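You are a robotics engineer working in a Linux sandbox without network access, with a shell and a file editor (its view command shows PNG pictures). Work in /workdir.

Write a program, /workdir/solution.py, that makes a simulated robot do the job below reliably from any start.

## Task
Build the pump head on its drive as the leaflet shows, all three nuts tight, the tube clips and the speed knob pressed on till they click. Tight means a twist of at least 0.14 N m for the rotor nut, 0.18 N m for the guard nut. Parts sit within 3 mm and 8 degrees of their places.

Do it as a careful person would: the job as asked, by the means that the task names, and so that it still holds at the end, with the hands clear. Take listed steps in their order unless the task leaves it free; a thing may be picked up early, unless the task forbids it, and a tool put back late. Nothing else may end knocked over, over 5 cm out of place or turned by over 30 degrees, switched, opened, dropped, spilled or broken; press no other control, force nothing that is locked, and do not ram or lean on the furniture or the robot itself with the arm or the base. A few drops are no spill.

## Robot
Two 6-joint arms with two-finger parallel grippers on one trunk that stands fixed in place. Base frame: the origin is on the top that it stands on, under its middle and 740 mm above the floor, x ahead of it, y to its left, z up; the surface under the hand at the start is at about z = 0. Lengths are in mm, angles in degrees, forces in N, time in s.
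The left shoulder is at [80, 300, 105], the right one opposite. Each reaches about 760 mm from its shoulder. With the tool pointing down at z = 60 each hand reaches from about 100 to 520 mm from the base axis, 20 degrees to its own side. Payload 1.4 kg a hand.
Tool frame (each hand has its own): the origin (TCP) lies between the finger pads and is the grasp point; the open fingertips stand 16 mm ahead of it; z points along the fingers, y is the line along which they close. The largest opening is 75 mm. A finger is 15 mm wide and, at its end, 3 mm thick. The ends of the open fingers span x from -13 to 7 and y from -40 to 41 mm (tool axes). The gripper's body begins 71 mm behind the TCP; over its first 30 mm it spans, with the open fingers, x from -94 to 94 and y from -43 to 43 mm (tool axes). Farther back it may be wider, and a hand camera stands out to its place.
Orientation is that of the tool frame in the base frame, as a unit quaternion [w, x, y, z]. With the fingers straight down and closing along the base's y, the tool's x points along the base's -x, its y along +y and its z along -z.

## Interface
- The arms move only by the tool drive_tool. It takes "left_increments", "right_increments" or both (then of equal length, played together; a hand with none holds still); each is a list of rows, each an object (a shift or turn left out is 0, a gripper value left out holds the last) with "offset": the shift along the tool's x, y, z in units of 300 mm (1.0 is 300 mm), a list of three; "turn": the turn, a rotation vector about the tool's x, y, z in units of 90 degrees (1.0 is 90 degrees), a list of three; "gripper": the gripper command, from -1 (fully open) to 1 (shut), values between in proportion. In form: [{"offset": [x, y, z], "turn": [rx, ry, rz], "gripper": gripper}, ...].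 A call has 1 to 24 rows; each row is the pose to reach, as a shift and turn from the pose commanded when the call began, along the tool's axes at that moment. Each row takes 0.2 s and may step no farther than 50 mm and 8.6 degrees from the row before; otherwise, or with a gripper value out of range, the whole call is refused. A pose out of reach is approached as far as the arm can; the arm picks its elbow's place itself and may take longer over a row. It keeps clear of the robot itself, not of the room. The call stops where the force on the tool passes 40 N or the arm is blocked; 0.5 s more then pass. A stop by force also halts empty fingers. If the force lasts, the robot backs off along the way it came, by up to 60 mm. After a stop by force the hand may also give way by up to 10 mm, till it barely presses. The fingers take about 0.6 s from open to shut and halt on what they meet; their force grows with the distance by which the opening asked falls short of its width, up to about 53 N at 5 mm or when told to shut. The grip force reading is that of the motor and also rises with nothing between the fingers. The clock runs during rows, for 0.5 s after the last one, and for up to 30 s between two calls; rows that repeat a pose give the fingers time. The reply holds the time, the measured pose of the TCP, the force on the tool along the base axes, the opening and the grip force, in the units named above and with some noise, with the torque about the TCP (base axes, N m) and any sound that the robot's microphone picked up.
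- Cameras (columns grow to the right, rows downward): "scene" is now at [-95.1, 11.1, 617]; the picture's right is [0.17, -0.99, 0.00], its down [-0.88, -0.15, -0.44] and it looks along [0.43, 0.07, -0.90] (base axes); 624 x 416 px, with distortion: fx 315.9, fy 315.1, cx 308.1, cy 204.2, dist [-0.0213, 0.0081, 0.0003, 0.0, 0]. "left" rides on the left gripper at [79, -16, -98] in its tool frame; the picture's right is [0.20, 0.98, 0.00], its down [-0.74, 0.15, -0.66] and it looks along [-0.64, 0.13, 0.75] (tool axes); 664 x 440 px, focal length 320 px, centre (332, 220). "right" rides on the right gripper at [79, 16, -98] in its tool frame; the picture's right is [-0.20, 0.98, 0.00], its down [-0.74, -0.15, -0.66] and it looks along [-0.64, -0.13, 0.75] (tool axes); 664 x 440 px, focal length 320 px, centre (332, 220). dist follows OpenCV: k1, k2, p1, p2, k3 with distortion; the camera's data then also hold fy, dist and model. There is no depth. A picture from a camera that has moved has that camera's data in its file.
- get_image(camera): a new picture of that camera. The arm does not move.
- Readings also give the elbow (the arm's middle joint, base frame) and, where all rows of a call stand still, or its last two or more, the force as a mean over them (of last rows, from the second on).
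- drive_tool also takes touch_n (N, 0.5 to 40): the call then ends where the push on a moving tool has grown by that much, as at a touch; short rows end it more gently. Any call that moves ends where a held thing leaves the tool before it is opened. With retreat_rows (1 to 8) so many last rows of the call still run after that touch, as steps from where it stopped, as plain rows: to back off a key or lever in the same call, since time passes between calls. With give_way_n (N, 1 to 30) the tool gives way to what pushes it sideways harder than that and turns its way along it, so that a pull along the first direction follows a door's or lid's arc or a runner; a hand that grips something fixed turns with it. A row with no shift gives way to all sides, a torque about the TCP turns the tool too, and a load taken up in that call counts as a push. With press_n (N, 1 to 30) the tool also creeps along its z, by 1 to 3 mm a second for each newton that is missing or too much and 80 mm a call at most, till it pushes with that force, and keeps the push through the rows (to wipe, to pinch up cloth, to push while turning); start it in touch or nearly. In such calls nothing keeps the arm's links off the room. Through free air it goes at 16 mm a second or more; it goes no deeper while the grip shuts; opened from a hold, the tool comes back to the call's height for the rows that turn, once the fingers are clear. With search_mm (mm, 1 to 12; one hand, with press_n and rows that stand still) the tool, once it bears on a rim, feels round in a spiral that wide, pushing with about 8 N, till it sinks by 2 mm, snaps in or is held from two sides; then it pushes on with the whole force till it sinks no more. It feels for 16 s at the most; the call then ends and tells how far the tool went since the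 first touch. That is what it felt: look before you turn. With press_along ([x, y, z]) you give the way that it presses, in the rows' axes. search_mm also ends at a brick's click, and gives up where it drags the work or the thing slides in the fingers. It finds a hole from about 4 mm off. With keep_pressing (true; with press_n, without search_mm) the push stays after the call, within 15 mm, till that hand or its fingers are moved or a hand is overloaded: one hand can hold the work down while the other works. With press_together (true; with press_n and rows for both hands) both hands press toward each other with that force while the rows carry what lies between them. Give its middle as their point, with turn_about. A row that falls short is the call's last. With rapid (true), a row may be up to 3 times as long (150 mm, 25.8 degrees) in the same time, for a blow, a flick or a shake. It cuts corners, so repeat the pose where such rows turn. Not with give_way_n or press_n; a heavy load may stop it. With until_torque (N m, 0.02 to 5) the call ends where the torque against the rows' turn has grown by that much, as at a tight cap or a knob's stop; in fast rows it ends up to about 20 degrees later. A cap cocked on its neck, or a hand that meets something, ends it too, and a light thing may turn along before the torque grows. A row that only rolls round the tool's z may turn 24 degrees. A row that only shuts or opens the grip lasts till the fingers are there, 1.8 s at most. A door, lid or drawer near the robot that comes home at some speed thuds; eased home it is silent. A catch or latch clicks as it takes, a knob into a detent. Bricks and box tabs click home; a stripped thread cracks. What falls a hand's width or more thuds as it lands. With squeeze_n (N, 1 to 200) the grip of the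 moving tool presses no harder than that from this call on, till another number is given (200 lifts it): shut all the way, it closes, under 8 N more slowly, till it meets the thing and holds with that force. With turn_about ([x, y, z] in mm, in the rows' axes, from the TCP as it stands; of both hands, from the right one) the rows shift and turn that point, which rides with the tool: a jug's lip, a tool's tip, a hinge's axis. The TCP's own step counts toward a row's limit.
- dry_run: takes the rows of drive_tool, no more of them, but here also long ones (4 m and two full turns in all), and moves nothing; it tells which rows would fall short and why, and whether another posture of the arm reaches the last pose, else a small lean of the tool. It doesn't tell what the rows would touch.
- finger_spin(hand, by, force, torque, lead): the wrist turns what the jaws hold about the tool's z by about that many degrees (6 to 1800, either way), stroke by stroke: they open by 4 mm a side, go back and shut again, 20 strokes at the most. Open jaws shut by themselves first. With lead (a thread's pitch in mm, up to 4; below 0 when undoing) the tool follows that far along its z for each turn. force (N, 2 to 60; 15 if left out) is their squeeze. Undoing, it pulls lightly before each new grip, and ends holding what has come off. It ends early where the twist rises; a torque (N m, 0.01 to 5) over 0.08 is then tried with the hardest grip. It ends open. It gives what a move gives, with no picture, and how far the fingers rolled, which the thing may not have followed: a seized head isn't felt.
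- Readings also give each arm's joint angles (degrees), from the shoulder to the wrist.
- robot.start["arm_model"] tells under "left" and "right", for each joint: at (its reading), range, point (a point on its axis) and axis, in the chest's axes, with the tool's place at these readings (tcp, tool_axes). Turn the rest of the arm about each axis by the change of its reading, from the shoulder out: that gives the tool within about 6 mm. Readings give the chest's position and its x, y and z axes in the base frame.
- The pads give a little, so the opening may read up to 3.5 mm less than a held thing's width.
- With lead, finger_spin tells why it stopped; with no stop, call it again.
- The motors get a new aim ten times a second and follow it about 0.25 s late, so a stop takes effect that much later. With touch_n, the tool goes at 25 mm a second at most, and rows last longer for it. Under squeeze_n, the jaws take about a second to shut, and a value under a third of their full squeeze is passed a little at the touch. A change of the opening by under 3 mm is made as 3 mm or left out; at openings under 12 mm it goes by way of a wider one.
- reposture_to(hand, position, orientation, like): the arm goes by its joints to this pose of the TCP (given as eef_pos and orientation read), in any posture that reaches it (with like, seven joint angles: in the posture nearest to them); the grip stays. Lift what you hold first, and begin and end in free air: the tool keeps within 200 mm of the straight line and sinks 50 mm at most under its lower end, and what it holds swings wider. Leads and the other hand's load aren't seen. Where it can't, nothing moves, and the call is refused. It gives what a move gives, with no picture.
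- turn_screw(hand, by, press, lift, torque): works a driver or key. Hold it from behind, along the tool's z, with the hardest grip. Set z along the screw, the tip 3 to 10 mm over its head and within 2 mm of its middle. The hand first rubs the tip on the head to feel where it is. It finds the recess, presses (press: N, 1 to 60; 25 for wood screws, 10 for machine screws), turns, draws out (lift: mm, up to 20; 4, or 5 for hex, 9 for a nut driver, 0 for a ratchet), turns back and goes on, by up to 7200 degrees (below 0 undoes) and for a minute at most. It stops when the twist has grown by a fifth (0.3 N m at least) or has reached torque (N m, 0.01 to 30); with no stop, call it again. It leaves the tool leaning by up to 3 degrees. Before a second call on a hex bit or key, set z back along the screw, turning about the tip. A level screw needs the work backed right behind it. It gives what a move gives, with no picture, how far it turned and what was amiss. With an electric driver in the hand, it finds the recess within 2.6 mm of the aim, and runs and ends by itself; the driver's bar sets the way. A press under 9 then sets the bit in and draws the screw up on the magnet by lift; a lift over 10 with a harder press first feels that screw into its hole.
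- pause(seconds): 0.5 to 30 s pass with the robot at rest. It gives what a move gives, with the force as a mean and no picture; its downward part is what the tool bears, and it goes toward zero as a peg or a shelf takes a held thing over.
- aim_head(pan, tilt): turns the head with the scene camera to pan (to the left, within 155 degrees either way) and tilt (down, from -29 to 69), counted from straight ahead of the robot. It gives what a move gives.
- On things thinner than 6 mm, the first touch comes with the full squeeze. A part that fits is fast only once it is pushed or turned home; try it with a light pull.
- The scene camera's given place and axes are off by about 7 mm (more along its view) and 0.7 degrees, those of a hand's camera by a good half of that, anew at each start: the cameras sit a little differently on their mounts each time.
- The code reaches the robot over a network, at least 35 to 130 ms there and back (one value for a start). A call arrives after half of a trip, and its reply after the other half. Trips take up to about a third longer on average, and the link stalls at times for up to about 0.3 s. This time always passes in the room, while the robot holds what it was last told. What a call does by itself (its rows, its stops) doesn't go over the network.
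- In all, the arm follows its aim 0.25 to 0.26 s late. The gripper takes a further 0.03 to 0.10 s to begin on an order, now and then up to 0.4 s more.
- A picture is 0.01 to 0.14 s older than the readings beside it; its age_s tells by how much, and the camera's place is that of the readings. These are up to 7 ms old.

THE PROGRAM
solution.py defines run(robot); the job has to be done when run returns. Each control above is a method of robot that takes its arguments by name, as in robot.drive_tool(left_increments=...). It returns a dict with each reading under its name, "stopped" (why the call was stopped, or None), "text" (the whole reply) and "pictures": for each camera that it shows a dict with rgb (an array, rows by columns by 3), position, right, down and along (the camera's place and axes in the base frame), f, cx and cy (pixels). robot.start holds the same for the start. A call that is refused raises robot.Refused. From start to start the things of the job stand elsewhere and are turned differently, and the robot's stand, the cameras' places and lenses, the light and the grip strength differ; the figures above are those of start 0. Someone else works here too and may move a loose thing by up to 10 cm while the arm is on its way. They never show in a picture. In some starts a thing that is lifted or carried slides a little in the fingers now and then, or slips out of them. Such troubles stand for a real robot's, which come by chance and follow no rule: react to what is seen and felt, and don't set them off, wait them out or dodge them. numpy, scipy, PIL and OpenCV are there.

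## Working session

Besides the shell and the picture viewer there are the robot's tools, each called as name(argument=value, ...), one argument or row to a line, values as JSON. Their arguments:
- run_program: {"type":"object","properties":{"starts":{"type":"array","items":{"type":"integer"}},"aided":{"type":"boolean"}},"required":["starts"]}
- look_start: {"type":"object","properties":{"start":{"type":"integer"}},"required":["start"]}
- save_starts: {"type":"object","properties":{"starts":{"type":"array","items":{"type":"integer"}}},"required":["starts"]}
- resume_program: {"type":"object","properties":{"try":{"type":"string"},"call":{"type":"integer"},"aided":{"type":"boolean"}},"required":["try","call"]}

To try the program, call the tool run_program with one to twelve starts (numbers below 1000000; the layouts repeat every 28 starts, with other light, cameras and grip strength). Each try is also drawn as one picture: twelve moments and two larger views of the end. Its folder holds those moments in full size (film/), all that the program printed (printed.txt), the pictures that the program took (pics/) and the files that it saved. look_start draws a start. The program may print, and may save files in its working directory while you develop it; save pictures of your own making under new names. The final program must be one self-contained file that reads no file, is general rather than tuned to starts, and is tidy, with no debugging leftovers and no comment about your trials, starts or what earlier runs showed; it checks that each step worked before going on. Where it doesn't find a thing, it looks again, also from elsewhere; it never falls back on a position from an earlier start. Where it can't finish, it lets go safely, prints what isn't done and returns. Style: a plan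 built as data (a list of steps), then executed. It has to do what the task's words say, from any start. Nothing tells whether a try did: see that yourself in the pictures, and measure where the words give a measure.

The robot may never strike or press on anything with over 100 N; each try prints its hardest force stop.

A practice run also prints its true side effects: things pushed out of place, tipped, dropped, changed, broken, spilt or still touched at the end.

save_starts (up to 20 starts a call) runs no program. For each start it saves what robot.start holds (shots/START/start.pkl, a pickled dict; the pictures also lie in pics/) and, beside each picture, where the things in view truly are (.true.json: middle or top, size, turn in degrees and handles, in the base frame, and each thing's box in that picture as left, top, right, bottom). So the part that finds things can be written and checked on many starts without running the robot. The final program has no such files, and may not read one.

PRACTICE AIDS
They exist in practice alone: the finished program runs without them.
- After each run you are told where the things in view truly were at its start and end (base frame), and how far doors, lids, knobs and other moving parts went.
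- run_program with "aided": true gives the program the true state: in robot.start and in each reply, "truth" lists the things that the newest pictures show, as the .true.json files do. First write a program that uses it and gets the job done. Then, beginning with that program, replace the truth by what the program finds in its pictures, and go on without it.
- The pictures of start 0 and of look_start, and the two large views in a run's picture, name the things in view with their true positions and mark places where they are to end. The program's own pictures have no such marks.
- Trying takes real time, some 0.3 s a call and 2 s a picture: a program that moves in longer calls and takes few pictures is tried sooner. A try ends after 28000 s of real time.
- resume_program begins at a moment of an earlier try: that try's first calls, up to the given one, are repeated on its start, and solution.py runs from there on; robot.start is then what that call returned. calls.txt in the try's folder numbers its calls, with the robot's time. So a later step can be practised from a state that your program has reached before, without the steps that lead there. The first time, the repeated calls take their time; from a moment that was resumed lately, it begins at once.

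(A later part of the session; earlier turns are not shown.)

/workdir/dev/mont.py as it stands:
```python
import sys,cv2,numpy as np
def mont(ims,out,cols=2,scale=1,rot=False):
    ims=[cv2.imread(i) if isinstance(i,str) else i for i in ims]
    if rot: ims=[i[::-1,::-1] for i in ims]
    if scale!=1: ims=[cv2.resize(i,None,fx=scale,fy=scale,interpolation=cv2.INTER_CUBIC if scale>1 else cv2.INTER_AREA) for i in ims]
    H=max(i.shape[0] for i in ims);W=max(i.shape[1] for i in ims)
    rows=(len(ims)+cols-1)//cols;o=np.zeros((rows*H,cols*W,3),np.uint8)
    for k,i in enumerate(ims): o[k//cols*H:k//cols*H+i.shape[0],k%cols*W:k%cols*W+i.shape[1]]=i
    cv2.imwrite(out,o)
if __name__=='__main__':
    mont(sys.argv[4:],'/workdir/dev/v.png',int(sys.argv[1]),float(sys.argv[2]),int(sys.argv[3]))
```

```bash
cd /workdir; ls src dev runs | head -120; wc -l src/*.py solution.py
```

```text
dev:
__pycache__
a10.py
a9.py
base.py
cal14.pkl
calib.pkl
crop.py
drive_dims.pkl
dryX.pkl
dryfit.py
ed.py
edgefit.py
fake.py
fingviews.pkl
hooks.py
kin0.py
lib.py
m_arm.py
m_arm2.py
m_arm3.py
m_drive.py
m_drive2.py
m_fing.py
m_fing2.py
m_grip.py
m_grip2.py
m_parts.py
mont.py
mounts.pkl
sheet.py
sheet0.png
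sheet12.png
sheet18.png
sheet24.png
sheet6.png
show.py
t_col.py
t_dark.py
t_free.py
t_k.py
t_l2.py
t_lead.py
t_leaf.py
t_plan.py
t_self.py
t_self2.py
t_self3.py
t_sv.py
t_sv2.py
t_sv3.py
t_sv4.py
t_sv5.py
t_vis.py
v.png
x1.py
x2.py
x3.py
x4.py
xlib.py
z2.py
z3.py
zoom.py

runs:
002_start1
004_start0
005_start1
005_start6
006_start22
007_start3
007_start4
008_start0
008_start14
008_start6
009_start14
010_start1
010_start4
011_start1
011_start29
011_start32
011_start4
011_start57
011_start60
012_start100
012_start88
012_start92
012_start93
012_start98
012_start99

src:
a_geometry.py
b_shape.py
c_models.py
d_vision.py
da_survey.py
e_filter.py
f_arm.py
g_space.py
h_bench.py
j_carry.py
k_skills.py
m_plan.py
   184 src/a_geometry.py
   135 src/b_shape.py
   233 src/c_models.py
   172 src/d_vision.py
   164 src/da_survey.py
   144 src/e_filter.py
   225 src/f_arm.py
   119 src/g_space.py
   352 src/h_bench.py
   123 src/j_carry.py
   416 src/k_skills.py
    20 src/m_plan.py
  2415 solution.py
  4702 total
```

```bash
cd /workdir; cat src/k_skills.py
```

```text
# ---------------------------------------------------------------- taking and putting

Seat = namedtuple("Seat", "parent pose entry")


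def seat_pose(seat, height=0.0):
    return raised(seat.parent.pose @ seat.pose, height)


def seat_site(seat):
    return Site(seat_pose(seat), (3, 8, seat.entry / 2 + 8, seat.entry + 14), 0, 0)


def height_over(thing, seat):
    return thing.pose[2, 3] - seat_pose(seat)[2, 3]


def get_bearings(bench):
    """Finds what stands on the bench, and learns each arm's errors by looking at the drive from several sides."""
    for arm in bench.arms:
        if not bench.drive.known and not np.allclose(arm.joints, parked(arm), atol=10):
            bench.see_fingers(bench.shoot(arm))
            arm.move([np.r_[arm.aim[0], parked(arm)[1:]], parked(arm)], OPEN)
    bench.link.call("aim_head", pan=0, tilt=55)
    bench.link.call("pause", seconds=1)
    bench.hunt(bench.drive)
    for arm in bench.arms:
        earlier, middle = [], apply(bench.drive.pose, [(-10, 0, DECK + 5)])
        for distance in (280, 240, 200, 220):
            shot = bench.shoot(bench.go_to_view(middle, distance, earlier, [arm], [bench.drive]))
            if not bench.see(shot, bench.drive):
                raise Setback("the drive is not where it was seen")
            bench.see_fingers(shot)
            bench.see_fixtures(shot, [bench.drive])
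    bench.survey()


def inspect(bench, thing):
    """Looks at a loose thing from close by until it is clear how it lies, and at what lies around it."""
    earlier, doubts = [], 0
    for _ in range(14):
        if not thing.known:
            bench.hunt(thing)
            earlier, doubts = [], 0
        try:
            shot = bench.view(thing, 150 + 1.2 * thing.shape.radius, earlier)
        except Setback:
            bench.refute(thing)
            continue
        bench.see_fixtures(shot)
        verdict = bench.identify(shot, thing, 6 + 3 * doubts)
        if verdict:
            for other in bench.things[len(FIXTURES):]:
                if other.known and not other.seen_close and norm(other.centre - thing.centre) < 130:
                    bench.identify(shot, other, 6)
            return
        doubts += 1 if verdict is None else 2
        if doubts >= 4 and thing.known:
            bench.refute(thing)
    raise Setback(f"the {thing.name} was not found")


def close_in(bench, arm, aim, things, over, tolerance):
    """Brings a hand down on the pose that aim() gives, after looks at the things from just over it."""
    if not arm.admits(arm.line_rows(aim(), 10)):
        raise Setback("the robot's own body is in the arm's way")
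    for attempt in range(3):
        arm.settle(raised(aim(), over), tolerance=tolerance if attempt else 2.5, tries=3)
        for thing, seen in bench.look(arm, things).items():
            if seen is False:
                raise Setback(f"the {thing.name} has moved")
        if norm((arm.pose - aim())[:2, 3]) < 2.5 * tolerance:
            break
    goal = aim()
    if norm((arm.pose - goal)[:2, 3]) > tolerance:
        arm.settle(raised(goal, over), tolerance=0.7 * tolerance, tries=3)
    arm.slide(goal, 6)
    short = arm.pose[2, 3] - goal[2, 3]
    if short > 0.8:
        arm.slide(raised(goal, -min(short, 3)), 3)
    note("closed in", to_twist(inv(goal) @ arm.pose), arm.reading("force"))
    if arm.pose[2, 3] - goal[2, 3] > 3:
        raise Setback(f"the fingers came down on something near the {things[-1].name}")
    return goal


def take(bench, thing, leg):
    """Grasps a thing, lifts it and makes sure how it sits in the fingers."""
    arm, grasp = leg.arm, thing.kind.grasps[leg.grasp]
    thing.relabel(leg.take.turn)
    goal, opening = thing.pose @ grasp.pose, min(grasp.width + 2 * leg.take.gap, OPEN)
    thing.shunned.append((arm, goal))
    over = np.clip(apply(thing.pose, thing.shape.corners)[:, 2].max() + 5 - apply(goal, (0, 0, 14))[2], 12, 30)
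    bench.travel(arm, arm.solve(raised(goal, LIFT[-1])), opening)
    goal = close_in(bench, arm, lambda: thing.pose @ grasp.pose, [thing], over, 0.6 + leg.take.gap / 7)
    thing.hand_to(arm)
    arm.held, arm.grasp, arm.taken_at = thing, grasp, goal
    arm.grip(0, thing.kind.squeeze)
    if not holds(arm):
        let_go(arm, None, leg.take.gap)
        raise Setback(f"the fingers have not closed on the {thing.name}")
    thing.loosen((0.6, 4, 0.6, 3, 1, 3), grasp.point)
    thing.pin(inv(grasp.pose), (50, 0.3, 50, 0.7, 50, 0.7), grasp.point)
    arm.rise(LIFT[-1])
    check_hold(bench, arm)
    thing.shunned.clear()


def holds(arm):
    return -4.5 < arm.opening - arm.grasp.width < 2.5


def check_hold(bench, arm, things=()):
    seen = bench.look(arm, [arm.held, *things])
    if not holds(arm) or seen[arm.held] is False:
        raise Setback(f"the {arm.held.name} has slipped")
    return seen


def let_go(arm, parent, gap_=3):
    arm.held.hand_to(parent)
    arm.held = None
    arm.grip(min(max(arm.grasp.width, arm.opening) + 2 * gap_, OPEN))
    arm.rise(LIFT[-1])


def carrying(arm, pose):
    """The tool's pose that puts the held thing at a pose."""
    return pose @ inv(arm.held.within_parent().pose)


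def set_down(bench, arm, goal, floor, gap_):
    """Puts the held thing on a surface with the hand over a pose, and lets it find its rest."""
    thing = arm.held
    lowest = apply(goal @ thing.within_parent().pose, thing.shape.corners)[:, 2].min()
    goal = raised(goal, max(floor - lowest, floor + 1 - apply(goal, LOWEST[2:, :3])[:, 2].min()))
    bench.travel(arm, arm.solve(raised(goal, LIFT[-1])))
    arm.settle(raised(goal, 12), tolerance=1.5, tries=2)
    arm.slide(raised(goal, -1), 4)
    note("set down", to_twist(inv(goal) @ arm.pose), arm.reading("force"))
    let_go(arm, None, gap_)
    thing.loosen((4, 4, 1, 3, 3, 5))
    thing.seen_from = thing.centre + 500 * UP


def rest_goal(leg):
    """The tool's pose that puts the held thing on a resting site, leaning if the hand can't tilt far enough."""
    rest = leg.site.pose @ leg.put.turn
    goal = carrying(leg.arm, rest)
    pivot = apply(inv(goal) @ rest, leg.arm.grasp.point)
    return goal @ shift(*pivot) @ rot_y(-leg.put.lean) @ shift(*-pivot)


def fetch(bench, thing, seat):
    """Gets a thing into a hand with a grasp that reaches its seat."""
    for _ in range(6):
        inspect(bench, thing)
        start, end = Site(thing.pose, LIFT, 0, 0), seat_site(seat)
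        leg, cost = CarryPlanner(bench, thing, [start, end]).first_leg()
        if cost > 2 * LEG_COST + 8:
            leg, cost = CarryPlanner(bench, thing, [start, *resting_sites(bench, thing), end]).first_leg()
        if leg is None:
            break
        note("leg", leg.arm.hand, thing.kind.grasps[leg.grasp][1:], round(cost, 1), leg.take.gap, leg.put.lean, leg.site.pose[:3, 3])
        take(bench, thing, leg)
        if leg.site is end:
            return leg.arm
        set_down(bench, leg.arm, rest_goal(leg), 0, leg.put.gap)
    raise Setback(f"no grasp brings the {thing.name} to its seat")


def free_hands(bench):
    """Gets the hands empty and clear after a setback; what is still held goes back where it was taken."""
    for arm in bench.arms:
        thing = arm.held
        if thing and arm.opening > 3:
            arm.rise(70)
            set_down(bench, arm, arm.taken_at, apply(arm.taken_at @ inv(arm.grasp.pose), thing.shape.corners)[:, 2].min(), 5)
        elif not np.allclose(arm.joints, parked(arm), atol=10):
            if thing:
                thing.forget()
                arm.held = None
            if arm.reading("finger_force") > 3 and arm.opening > 3:
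                arm.grip(min(arm.opening + 8, OPEN))
            arm.rise(30)


# ---------------------------------------------------------------- laying on

SEARCH = [(0, 0), (0, 0), (-1.2, 0), (1.2, 0), (0, 1.0), (0, -1.0), (-2.4, 0), (2.4, 0)]
SLACK_SEATED = (2, 2, 5, 4, 4, 5)


def engage(bench, arm, seat):
    """Brings the held thing over its seat and a little way on. Gives the seat in the like turn that it has chosen."""
    thing = arm.held
    hold = best_hold(bench.space(arm, alone=True), seat_site(seat), thing.kind.turns,
                     inv(thing.within_parent().pose), arm.grasp.width, (3, 1))
    if not np.isfinite(hold.cost):
        raise Setback(f"the {thing.name} can't reach its seat with this grasp")
    seat = seat._replace(pose=seat.pose @ hold.turn)

    def hover(pose, tolerance):
        arm.settle(carrying(arm, pose), thing.within_parent().pose[:3, 3], tolerance)
        if check_hold(bench, arm, dict.fromkeys([bench.drive, seat.parent]))[bench.drive] is False:
            raise Setback("the drive has moved")

    bench.travel(arm, arm.solve(carrying(arm, seat_pose(seat, seat.entry + 16))))
    hover(seat_pose(seat, seat.entry + 10), 1.5)
    for ahead, aside in SEARCH:
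        offset = shift(*(-unit(arm.pose[:3, 0] * (1, 1, 0)) * ahead + unit(arm.pose[:3, 1] * (1, 1, 0)) * aside))
        for _ in range(4):
            hover(offset @ seat_pose(seat, seat.entry + 4), 0.45)
            miss = to_twist(inv(offset @ seat_pose(seat, seat.entry + 4)) @ thing.pose)
            note("miss", miss)
            if norm(miss[:2]) < 0.6 and norm(miss[3:]) < 1.2:
                break
        arm.slide(carrying(arm, offset @ seat_pose(seat, seat.entry - 8)), 3)
        for radius in (0, 2, 4):
            wiggle(arm, radius, 0)
            note("down", radius, to_twist(inv(seat_pose(seat, seat.entry)) @ thing.pose), arm.reading("force"))
            if height_over(thing, seat) < seat.entry - 4:
                return seat
        arm.slide(carrying(arm, seat_pose(seat, seat.entry + 10)), 8)
    raise Setback(f"the {thing.name} did not go onto its seat")


def wiggle(arm, radius, twist):
    """Circles the command and twists it to and fro about the held thing's axis, keeping the push."""
    if radius:
        pivot, aim = shift(*arm.held.pose[:3, 3]), arm.frames(arm.aim)[6]
        turns = np.radians(np.arange(1, 13) * 60)
        swell = np.minimum(np.arange(1, 13) / 2, 1) * np.minimum(np.arange(11, -1, -1) / 4, 1)
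        circling = shift(radius * swell * np.cos(turns), radius * swell * np.sin(turns), 0)
        arm.play_rows(arm.solve(circling @ pivot @ rot_z(twist * swell * np.sin(turns * 0.75)) @ inv(pivot) @ aim))


def sink(arm, seat, rest):
    """Lowers a thing that has gone onto its seat, down to the height at which it comes to rest."""
    thing, stuck = arm.held, 0
    while stuck < 4:
        goal = max(height_over(thing, seat) - 15, rest - 3 - 2 * stuck)
        arm.slide(carrying(arm, seat_pose(seat, goal)), 5)
        note("sink", round(goal, 1), to_twist(inv(seat_pose(seat)) @ thing.pose), arm.reading("force"))
        if height_over(thing, seat) < rest + 2.2:
            return
        if height_over(thing, seat) > goal + 5:
            stuck += 1
            wiggle(arm, 1.5, 2.5 * stuck)
    raise Setback(f"the {thing.name} is stuck on the way to its seat")


def misfit(thing, seat):
    """How far a thing lies beside its seat and over it, and by how much it is turned from the nearest like turn."""
    pose = inv(seat_pose(seat)) @ thing.pose
    turned = angle_between(pose[:3, 2] * np.sign(pose[2, 2]), UP) if len(thing.kind.turns) > 4 else gap(thing.kind.turns, pose)[1].min()
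    centre = apply(pose, thing.shape.centre) - thing.shape.centre
    return norm(centre[:2]), centre[2], turned


def confirm(bench, arm, thing, seat, highest):
    """Makes sure by sight that a thing sits on its seat, no higher than given; if not, it counts as loose again."""
    earlier = []
    for attempt in range(3):
        shot = bench.view(thing, 170, earlier, [arm]) if attempt else bench.shoot(arm)
        bench.see(shot, bench.drive)
        if bench.see(shot, thing, SLACK_SEATED):
            aside, over, turned = misfit(thing, seat)
            note("misfit", thing.name, np.array([aside, over, turned]))
            if aside < 2 and -2.5 < over < highest and turned < 6:
                return
    thing.hand_to(None)
    thing.seen_from = thing.centre + 500 * UP
    raise Setback(f"the {thing.name} does not sit on its seat")


def lay_on(bench, thing, seat, rest):
    """Fetches a thing and lays it on its seat, on which it comes to rest at a height."""
    arm = fetch(bench, thing, seat)
    seat = engage(bench, arm, seat)
    sink(arm, seat, rest)
    let_go(arm, seat.parent)
    thing.loosen((1, 1, 2, 2, 2, 2))
    thing.pin(raised(seat.pose, rest), (0.25, 0.25, 1 + rest / 3, 0.4, 0.4, 3))
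    confirm(bench, arm, thing, seat, rest + 2)


# ---------------------------------------------------------------- pressing home

PRESS_OPENING, PRESS_FORCES = 8.0, (8, 14, 19, 24, 29, 34)


def press_pose(thing, bearing, tilt):
    """The tool's pose with the lowest edges of the fingertips on the middle of a thing's top."""
    top = apply(thing.pose, (0, 0, thing.shape.corners[:, 2].max()))
    return shift(*top) @ pointing(bearing, tilt) @ shift(-np.clip(0.5 * tilt, -6, 6), 0, -13.7)


def press_home(bench, thing, seat):
    """Pushes on a thing's top with the fingertips, harder and harder, till it clicks."""
    options = []
    across = (-30, -15, 0, 15, 30, 150, 165, 180, 195, 210) if "clip" in thing.name else range(0, 360, 15)
    bearings = heading(thing.pose[:3, 1]) + np.array(across)
    for arm, tilt in itertools.product(bench.arms, (0, -10, 10, 20, 30, 40)):
        poses = press_pose(thing, bearings, tilt)
        costs = posture_costs(arm, poses, (25,)) + crowding_costs(bench.space(arm, [thing], alone=True), poses, (-3, 5, 25), PRESS_OPENING)
        pushing = arm.pushing(poses, PRESS_FORCES[-1])
        costs += np.where(joint_room(pushing) > 2, norm(np.nan_to_num(pushing - arm.solve(poses))[:, 3:], axis=1) / 3 + abs(tilt) / 8, np.inf)
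        options.append((costs.min(), arm, bearings[costs.argmin()], tilt))
    cost, arm, bearing, tilt = min(options, key=lambda option: option[0])
    note("press with", arm.hand, round(bearing), tilt, round(cost, 1))
    if not np.isfinite(cost):
        raise Setback(f"the hands have no room to press the {thing.name}")
    bench.travel(arm, arm.solve(raised(press_pose(thing, bearing, tilt), 25)), PRESS_OPENING)
    goal = close_in(bench, arm, lambda: press_pose(thing, bearing, tilt), [bench.drive, thing], 8, 0.8)
    for force in PRESS_FORCES:
        sunk = raised(goal, min(arm.pose[2, 3] - goal[2, 3], 0))
        free = arm.play_rows(np.linspace(arm.aim, arm.pushing(sunk, force), 5)[[1, 2, 3, 4, 4]])
        note("pressed", force, to_twist(shift(*-goal[:3, 3]) @ arm.pose @ inv(goal) @ shift(*goal[:3, 3])), arm.reading("force"), bench.link.sounds)
        if not free or clicked(bench):
            break
    arm.play_rows(np.linspace(arm.aim, arm.solve(raised(goal, 6)), 6)[1:])
    arm.rise(20)
    thing.loosen((0.3, 0.3, 2, 0.5, 0.5, 0.5))
    confirm(bench, arm, thing, seat, 2 if clicked(bench) else seat.entry)
    if not clicked(bench):
        raise Setback(f"the {thing.name} has not clicked")


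def clicked(bench):
    return any("snap" in sound or "click" in sound for sound in bench.link.sounds)


# ---------------------------------------------------------------- screwing down

Sweep = namedtuple("Sweep", "arm tilt bearings")
PITCH, NUT_OPENING, RUNNING_SQUEEZE = 1.0, 40.0, 10


def nut_grip(nut_pose, bearings, tilt):
    return shift(*apply(nut_pose, (0, 0, 11.5))) @ pointing(bearings, tilt) @ shift(0, 0, -8)


def best_sweep(bench, nut, seat):
    """The arm, the tilt and the bearings, in clockwise order, that turn a nut farthest in one stroke."""
    bearings, best = np.arange(350, -360, -10.0), (0, None)
    for arm in bench.arms:
        space = bench.space(arm, [nut], alone=True)
        for tilt in (0, 10, -10, 20, 30):
            joints = arm.solve(raised(nut_grip(seat_pose(seat), bearings, tilt), np.array([[0], [8], [32]])))
            fit = (joint_room(joints[:2]).min(axis=0) > 6) & (space.room(joints[0], NUT_OPENING + 2, far=6) > 2)
            for good, run in itertools.groupby(range(len(bearings)), fit.__getitem__):
                run = list(run)
                if good and joint_room(joints[2, run]).max() > 4:
                    best = max(best, (len(run) - abs(tilt) / 4, Sweep(arm, tilt, bearings[run])), key=lambda option: option[0])
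    if best[0] < 3:
        raise Setback(f"the hands have no room to turn the {nut.name}")
    return best[1]


class Spanner:
    """A hand that turns a nut on its post, stroke by stroke."""

    def __init__(self, bench, nut, seat):
        self.bench, self.nut, self.seat = bench, nut, seat
        self.arm, self.tilt, bearings = best_sweep(bench, nut, seat)
        self.first, self.last = bearings[0], bearings[-1]
        self.clear = bearings[joint_room(self.arm.solve(self.pose(bearings, 32))).clip(max=12).argmax()]
        note("sweep", self.arm.hand, self.tilt, self.first, self.last, self.clear)

    def pose(self, bearing, height):
        return raised(nut_grip(seat_pose(self.seat), bearing, self.tilt), height)

    @property
    def height(self):
        return height_over(self.nut, self.seat)

    @property
    def bearing(self):
        middle = (self.first + self.last) / 2
        return middle + wrap(heading(self.arm.pose[:3, 1]) - 90 - middle)

    def arrive(self):
        self.bench.travel(self.arm, self.arm.solve(self.pose(self.clear, 32)), NUT_OPENING)
        close_in(self.bench, self.arm, lambda: self.pose(self.clear, self.height), [self.bench.drive, self.nut], 14, 0.8)

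    def swing(self, end, step, push=0.0, **options):
        """Turns the hand about the post to a bearing; with a push it follows the thread. Tells whether it got there."""
        start = self.bearing
        bearings = np.linspace(start, end, int(abs(end - start) / step) + 2)[1:]
        heights = np.maximum(self.height + bool(push) * PITCH * (bearings - start) / 360, 0) - push
        return self.arm.play_rows(self.arm.solve(self.pose(bearings, heights)), rapid=True, **options)

    def stroke(self, start, end, step, squeeze, **options):
        """Takes a new grip at one bearing, turns toward another and looks how far down the nut is. Gives the turn."""
        if not self.swing(start, 15):
            raise Setback("the hand met something")
        self.arm.grip(0, squeeze)
        if not 20 < self.arm.opening < 30:
            raise Setback(f"the fingers have not closed on the {self.nut.name}")
        start = self.bearing
        self.swing(end, step, 1.5, **options)
        turned = start - self.bearing
        note("stroke", round(turned), self.arm.reading("wrist_torque"), self.arm.reading("force"), self.arm.opening)
        self.arm.grip(NUT_OPENING)
        self.nut.loosen((0.1, 0.1, 0.6, 0.1, 0.1, 0.1))
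        if self.bench.look(self.arm, [self.bench.drive, self.nut])[self.bench.drive] is False:
            raise Setback("the drive has moved")
        note("height", round(self.height, 2))
        return turned

    def leave(self):
        self.swing(self.clear, 15)
        self.arm.rise(30)
```

```bash
cd /workdir; cat src/m_plan.py dev/x4.py dev/base.py dev/hooks.py build.sh
```

```text
# ---------------------------------------------------------------- the plan

Step = namedtuple("Step", "part kind parent pose entry rest finish")
PLAN = [
    Step("rotor", "rotor", "drive", shift(*SHAFT, DECK), 47, 0, None),
    *[Step(f"roller {number}", "roller", "rotor", shift(i * PIN_SPAN, j * PIN_SPAN, ROLLER_SEAT), 26, 0, None)
      for number, (i, j) in enumerate(QUARTERS, 1)],
    Step("plate", "plate", "rotor", shift(0, 0, 27), 20, 0, None),
    Step("rotor nut", "brass nut", "drive", shift(*SHAFT, 90), 12, 6, None),
    Step("track", "track", "drive", shift(*SHAFT, DECK), 58, 0, None),
    Step("blue clip", "blue clip", "drive", shift(SHAFT[0] - SOCKET_SPAN, SOCKET_Y, 56.3), 9, 2, press_home),
    Step("red clip", "red clip", "drive", shift(SHAFT[0] + SOCKET_SPAN, SOCKET_Y, 56.3), 9, 2, press_home),
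    Step("guard", "guard", "drive", shift(*SHAFT, 92), 21, 0, None),
    Step("guard nut 1", "black nut", "drive", shift(SHAFT[0] - POST_SPAN, SHAFT[1], 100), 13, 6, None),
    Step("guard nut 2", "black nut", "drive", shift(SHAFT[0] + POST_SPAN, SHAFT[1], 100), 13, 6, None),
    Step("knob", "knob", "drive", shift(*STUB, DECK), 13, 6, press_home),
]
PARTS = [(step.part, step.kind) for step in PLAN]
def seat_of(bench,n):
    s=[s for s in PLAN if s.part==n][0]; return s,bench.named(n),Seat(bench.named(s.parent),s.pose,s.entry)
def do(bench,n):
    s,t,seat=seat_of(bench,n); bench.link.sounds.clear()
    for k in range(3):
        try:
            if k: free_hands(bench)
            if t.parent is not seat.parent: lay_on(bench,t,seat,s.rest)
            if s.finish: s.finish(bench,t,seat)
            checkpoint(n.replace(' ','')); return t,seat
        except Setback as e: note('SETBACK',e)
    free_hands(bench); return t,seat
def xscrew(bench,n,tn,far):
    nut,seat=do(bench,n); sp=Spanner(bench,nut,seat); arm=sp.arm; sp.arrive()
    for k in range(20):
        near=sp.height<1.0
        t=sp.stroke(sp.first,sp.last,6 if near else 15,200 if near else 10,until_torque=.15 if near else .25); note(tname(tn))
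        if near and t<sp.first-sp.last-10: break
    checkpoint('seated')
    for rep in range(1+far):
        sp.swing(sp.first,15); arm.grip(0,200); b=b0=sp.bearing; h=sp.height
        for i in range(16 if far else 8):
            b-=(1 if not rep else 3); arm.play_rows(arm.solve(sp.pose(np.array([b,b,b]),h))); note(f'step {b0-b:.0f} at {b0-sp.bearing:.1f}',arm.reading('wrist_torque'),(arm.aim-arm.joints)[5].round(2))
        arm.grip(40); arm.picture(); note(tname(tn),tname('pump rotor'),tname('pump drive'))
    sp.leave()
def main(bench,by,d):
    begin(bench)
    if START in (88,):
        do(bench,'rotor'); do(bench,'plate'); xscrew(bench,'rotor nut','rotor nut',1)
    elif START in (93,102):
        do(bench,'track'); do(bench,'guard'); xscrew(bench,'guard nut 1' if START==93 else 'guard nut 2','guard nut',START==93)
    else:
        for n in ('knob','blue clip','red clip'): do(bench,n); note(tname('speed knob' if n=='knob' else n.replace(' ',' tube ')))
NAMES={'pump drive':'drive','pump rotor':'rotor','rotor plate':'plate','roller':'roller','rotor nut':'brass nut','guard nut':'black nut','tube track':'track','rotor guard':'guard','speed knob':'knob','blue tube clip':'blue clip','red tube clip':'red clip','peg board':'board'}
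START=int(os.getcwd().split('start')[-1]) if 'start' in os.getcwd() else -1
def judge(b,T,things=None):
    out=[]
    for t in things or b.things:
        tr=[x for x in T if NAMES.get(x['name']) and KINDS[NAMES[x['name']]] is t.kind]
        if not t.known: out.append(t.name.replace(' ','')+':-')
        elif tr:
            e=min(norm(t.centre[:2]-x['centre'][:2]) for x in tr); y=wrap(heading(t.pose[:3,0])-tr[0]['yaw'],t.kind.rests[0].period or 1) if t.shape.radius>25 else 0
            if e>18 or abs(y)>12: out.append(f"{t.name.replace(' ','').upper()}:{t.centre[0]:.0f},{t.centre[1]:.0f}y{y:.0f}")
        elif t.name in FIXTURES: out.append(f'{t.name}({t.pose[0,3]:.0f},{t.pose[1,3]:.0f},{heading(t.pose[:3,0]):.0f})')
    return ' '.join(out)
def tname(n): return [(t['centre'],t['yaw'],t['tilt']) for t in DEV.truth if t['name']==n]
def begin(bench):
    get_bearings(bench); note('JUDGE',judge(bench,DEV.truth)); checkpoint('cal')
def state(tag,arm,home):
    note(tag,to_twist(inv(home)@(arm.held.pose if arm.held else arm.pose)),'F',arm.reading('force'),'M',arm.reading('wrist_torque'),'dq',arm.aim-arm.joints,'o',arm.opening)
def run(robot):
    bench=Bench(robot,PARTS)
    try: main(bench,bench.named,bench.drive)
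    except Exception: note(traceback.format_exc()); print(traceback.format_exc()[-200:])
    finally:
        import resource; note('RSS',resource.getrusage(0).ru_maxrss//1024); checkpoint('end'); finish()
# development hooks, exec'd after the program's source
import pickle,time,os,sys,traceback
sys.path.insert(0,'/workdir/dev')
from mont import mont
np.set_printoptions(precision=2,suppress=True,linewidth=200)
DEV=type('D',(),dict(n=0,t=0,pic=0,truth=[],items=[],log=[],cur=None,bench=None,calls=0))
def note(*a):
    with open('notes.txt','a') as f: print(f'[{DEV.calls} t{DEV.t:.0f} p{DEV.pic}]',*a,file=f)
_call=Link.call
def call(self,name,**k):
    r=_call(self,name,**k); DEV.calls+=1
    if 'time' in r: DEV.t=r['time']
    if r.get('truth'): DEV.truth=r['truth']
    DEV.log.append((name,k,{a:b for a,b in r.items() if a!='pictures'}))
    odd={a:b for a,b in r.items() if not any(a.endswith(e) for e in ('eef_pos','orientation','force','torque','opening','angles','elbow','z of','text','time','pictures','truth','tilt','chest position','chest axes','so far')) and b}
    if odd and name!='dry_run': note('REPLY',name,odd)
    return r
Link.call=call
def flush():
    p=DEV.cur
    if p is None: return
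    im=cv2.resize((255*(p.rgb[:,:,::-1]/255)**.8).astype('u1'),None,fx=2,fy=2,interpolation=cv2.INTER_CUBIC)
    for uv,c in zip(DEV.items,itertools.cycle([(0,255,0),(255,0,255),(0,255,255),(255,255,0)])):
        for q in uv*2+.5: cv2.circle(im,tuple((q*16).astype(int)),11,c,-1,cv2.LINE_AA,4)
    cv2.imwrite(f'o{DEV.pic:03d}.jpg',im if p.size[0]==624 else im[::-1,::-1],[1,88]); DEV.items=[]; DEV.cur=None
_pic=Link.picture
def picture(self,camera):
    flush(); p=_pic(self,camera); DEV.pic+=1; DEV.cur=p
    if DEV.bench is not None: pickle.dump((camera,p.rgb.astype('u1'),p.given_pose,p.focal,p.middle,p.distortion,snapshot(DEV.bench),DEV.truth),open(f'k{DEV.pic:03d}.pkl','wb')) if os.environ.get('KEEP','1')=='1' else 0
    return p
Link.picture=picture
def snapshot(b):
    f=b.filter; u=f.used; ref=lambda p: None if p is None else (p.hand if isinstance(p,Arm) else b.things.index(p))
    return dict(mean=f.mean[:u].copy(),cov=f.cov[:u,:u].astype('f8'),readings={k:v for k,v in b.link.readings.items() if k not in('pictures','truth')},stand=b.stand,
      arms=[{**{k:getattr(a,k) for k in('given_mount','command','lag','joints','barred','taken_at')},'held':ref(a.held),'grasp':a.grasp and tuple(a.grasp)} for a in b.arms],
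      things=[(ref(t.parent),{k:v for k,v in vars(t).items() if k not in('filter','name','kind','shape','parent','block','shunned')}) for t in b.things])
def restore(b,s):
    u=len(s['mean']); b.filter.mean[:u]=s['mean']; b.filter.cov[:u,:u]=s['cov']; b.stand=s['stand']
    de=lambda p: None if p is None else ([a for a in b.arms if a.hand==p][0] if isinstance(p,str) else b.things[p])
    for t,(p,d) in zip(b.things,s['things']): vars(t).update(d); t.parent=de(p)
    for a,d in zip(b.arms,s['arms']): vars(a).update(d); a.held=de(d['held']); a.grasp=d['grasp'] and Grasp(*d['grasp'])
    b.link.readings={**b.link.readings,**s['readings']}
_tm=Filter.take_match
def take_match(self,relation,match,centre,doubt=1.0):
    DEV.last=(match,to_twist(shift(*-np.array(centre))@inv(relation().pose)@match.pose@shift(*centre))); _tm(self,relation,match,centre,doubt)
Filter.take_match=take_match
def show(bench,shot,thing):
    if thing.known: DEV.items.append(shot.picture.outline(thing.shape,inv(shot.camera().pose)@thing.pose,bench.blockers(shot,thing.shape,thing.pose,[thing])).pixels)
_see=Bench.see
def see(self,shot,thing,*a,**k):
    DEV.last=None; r=_see(self,shot,thing,*a,**k)
    if r is not None: show(self,shot,thing); note('   see',thing.name,r,*((round(DEV.last[0].quality,2),round(DEV.last[0].share,2),DEV.last[1].round(1)) if DEV.last else ()))
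    return r
Bench.see=see
_id=Bench.identify; _bg=Bench.best_guess; _lc=TopView.likeliest_colour
def bg(self,*a): r=_bg(self,*a); DEV.q=getattr(DEV,'q',[])+[r[0] and (a[1].name,round(float(r[0].quality),2),round(float(r[0].share),2),a[0].picture.hole_agreement(a[1].shape,r[0].pose))]; DEV.col=None; return r
def lc(self,*a): DEV.col=_lc(self,*a); return DEV.col
Bench.best_guess=bg; TopView.likeliest_colour=lc
def identify(self,shot,thing,*a,**k):
    DEV.q=[]; r=_id(self,shot,thing,*a,**k); show(self,shot,thing); note('   identify',thing.name,r,DEV.q,DEV.col,*((thing.centre.round(1),'tilt',angle_between(thing.pose[:3,2],UP).round()) if thing.known else ())); return r
Bench.identify=identify
_se=Bench.search
def search(self,shot):
    m=[t for t in self.things if not t.known]; _se(self,shot)
    for t in m: show(self,shot,t)
    note('   search',' '.join(f'{t.name}:'+(f'{t.centre[0]:.0f},{t.centre[1]:.0f}' if t.known else 'MISSING') for t in m))
Bench.search=search
_init=Bench.__init__
def init(self,*a): _init(self,*a); DEV.bench=self
Bench.__init__=init
def checkpoint(name): pickle.dump((DEV.calls,DEV.pic,snapshot(DEV.bench)),open(f'cp_{name}.pkl','wb')); note('CHECKPOINT',name,DEV.calls,'cpu',round(time.process_time()))
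def finish(): flush(); pickle.dump(DEV.log,open('log.pkl','wb')); note('END cpu',round(time.process_time()))
#!/bin/bash
# build.sh [tail.py]: with a tail, a development build
cd /workdir; cat src/*.py > solution.py
if [ -n "$1" ]; then cat dev/hooks.py dev/base.py $1 >> solution.py; fi
python -c "import ast;ast.parse(open('solution.py').read())" && wc -l solution.py
```

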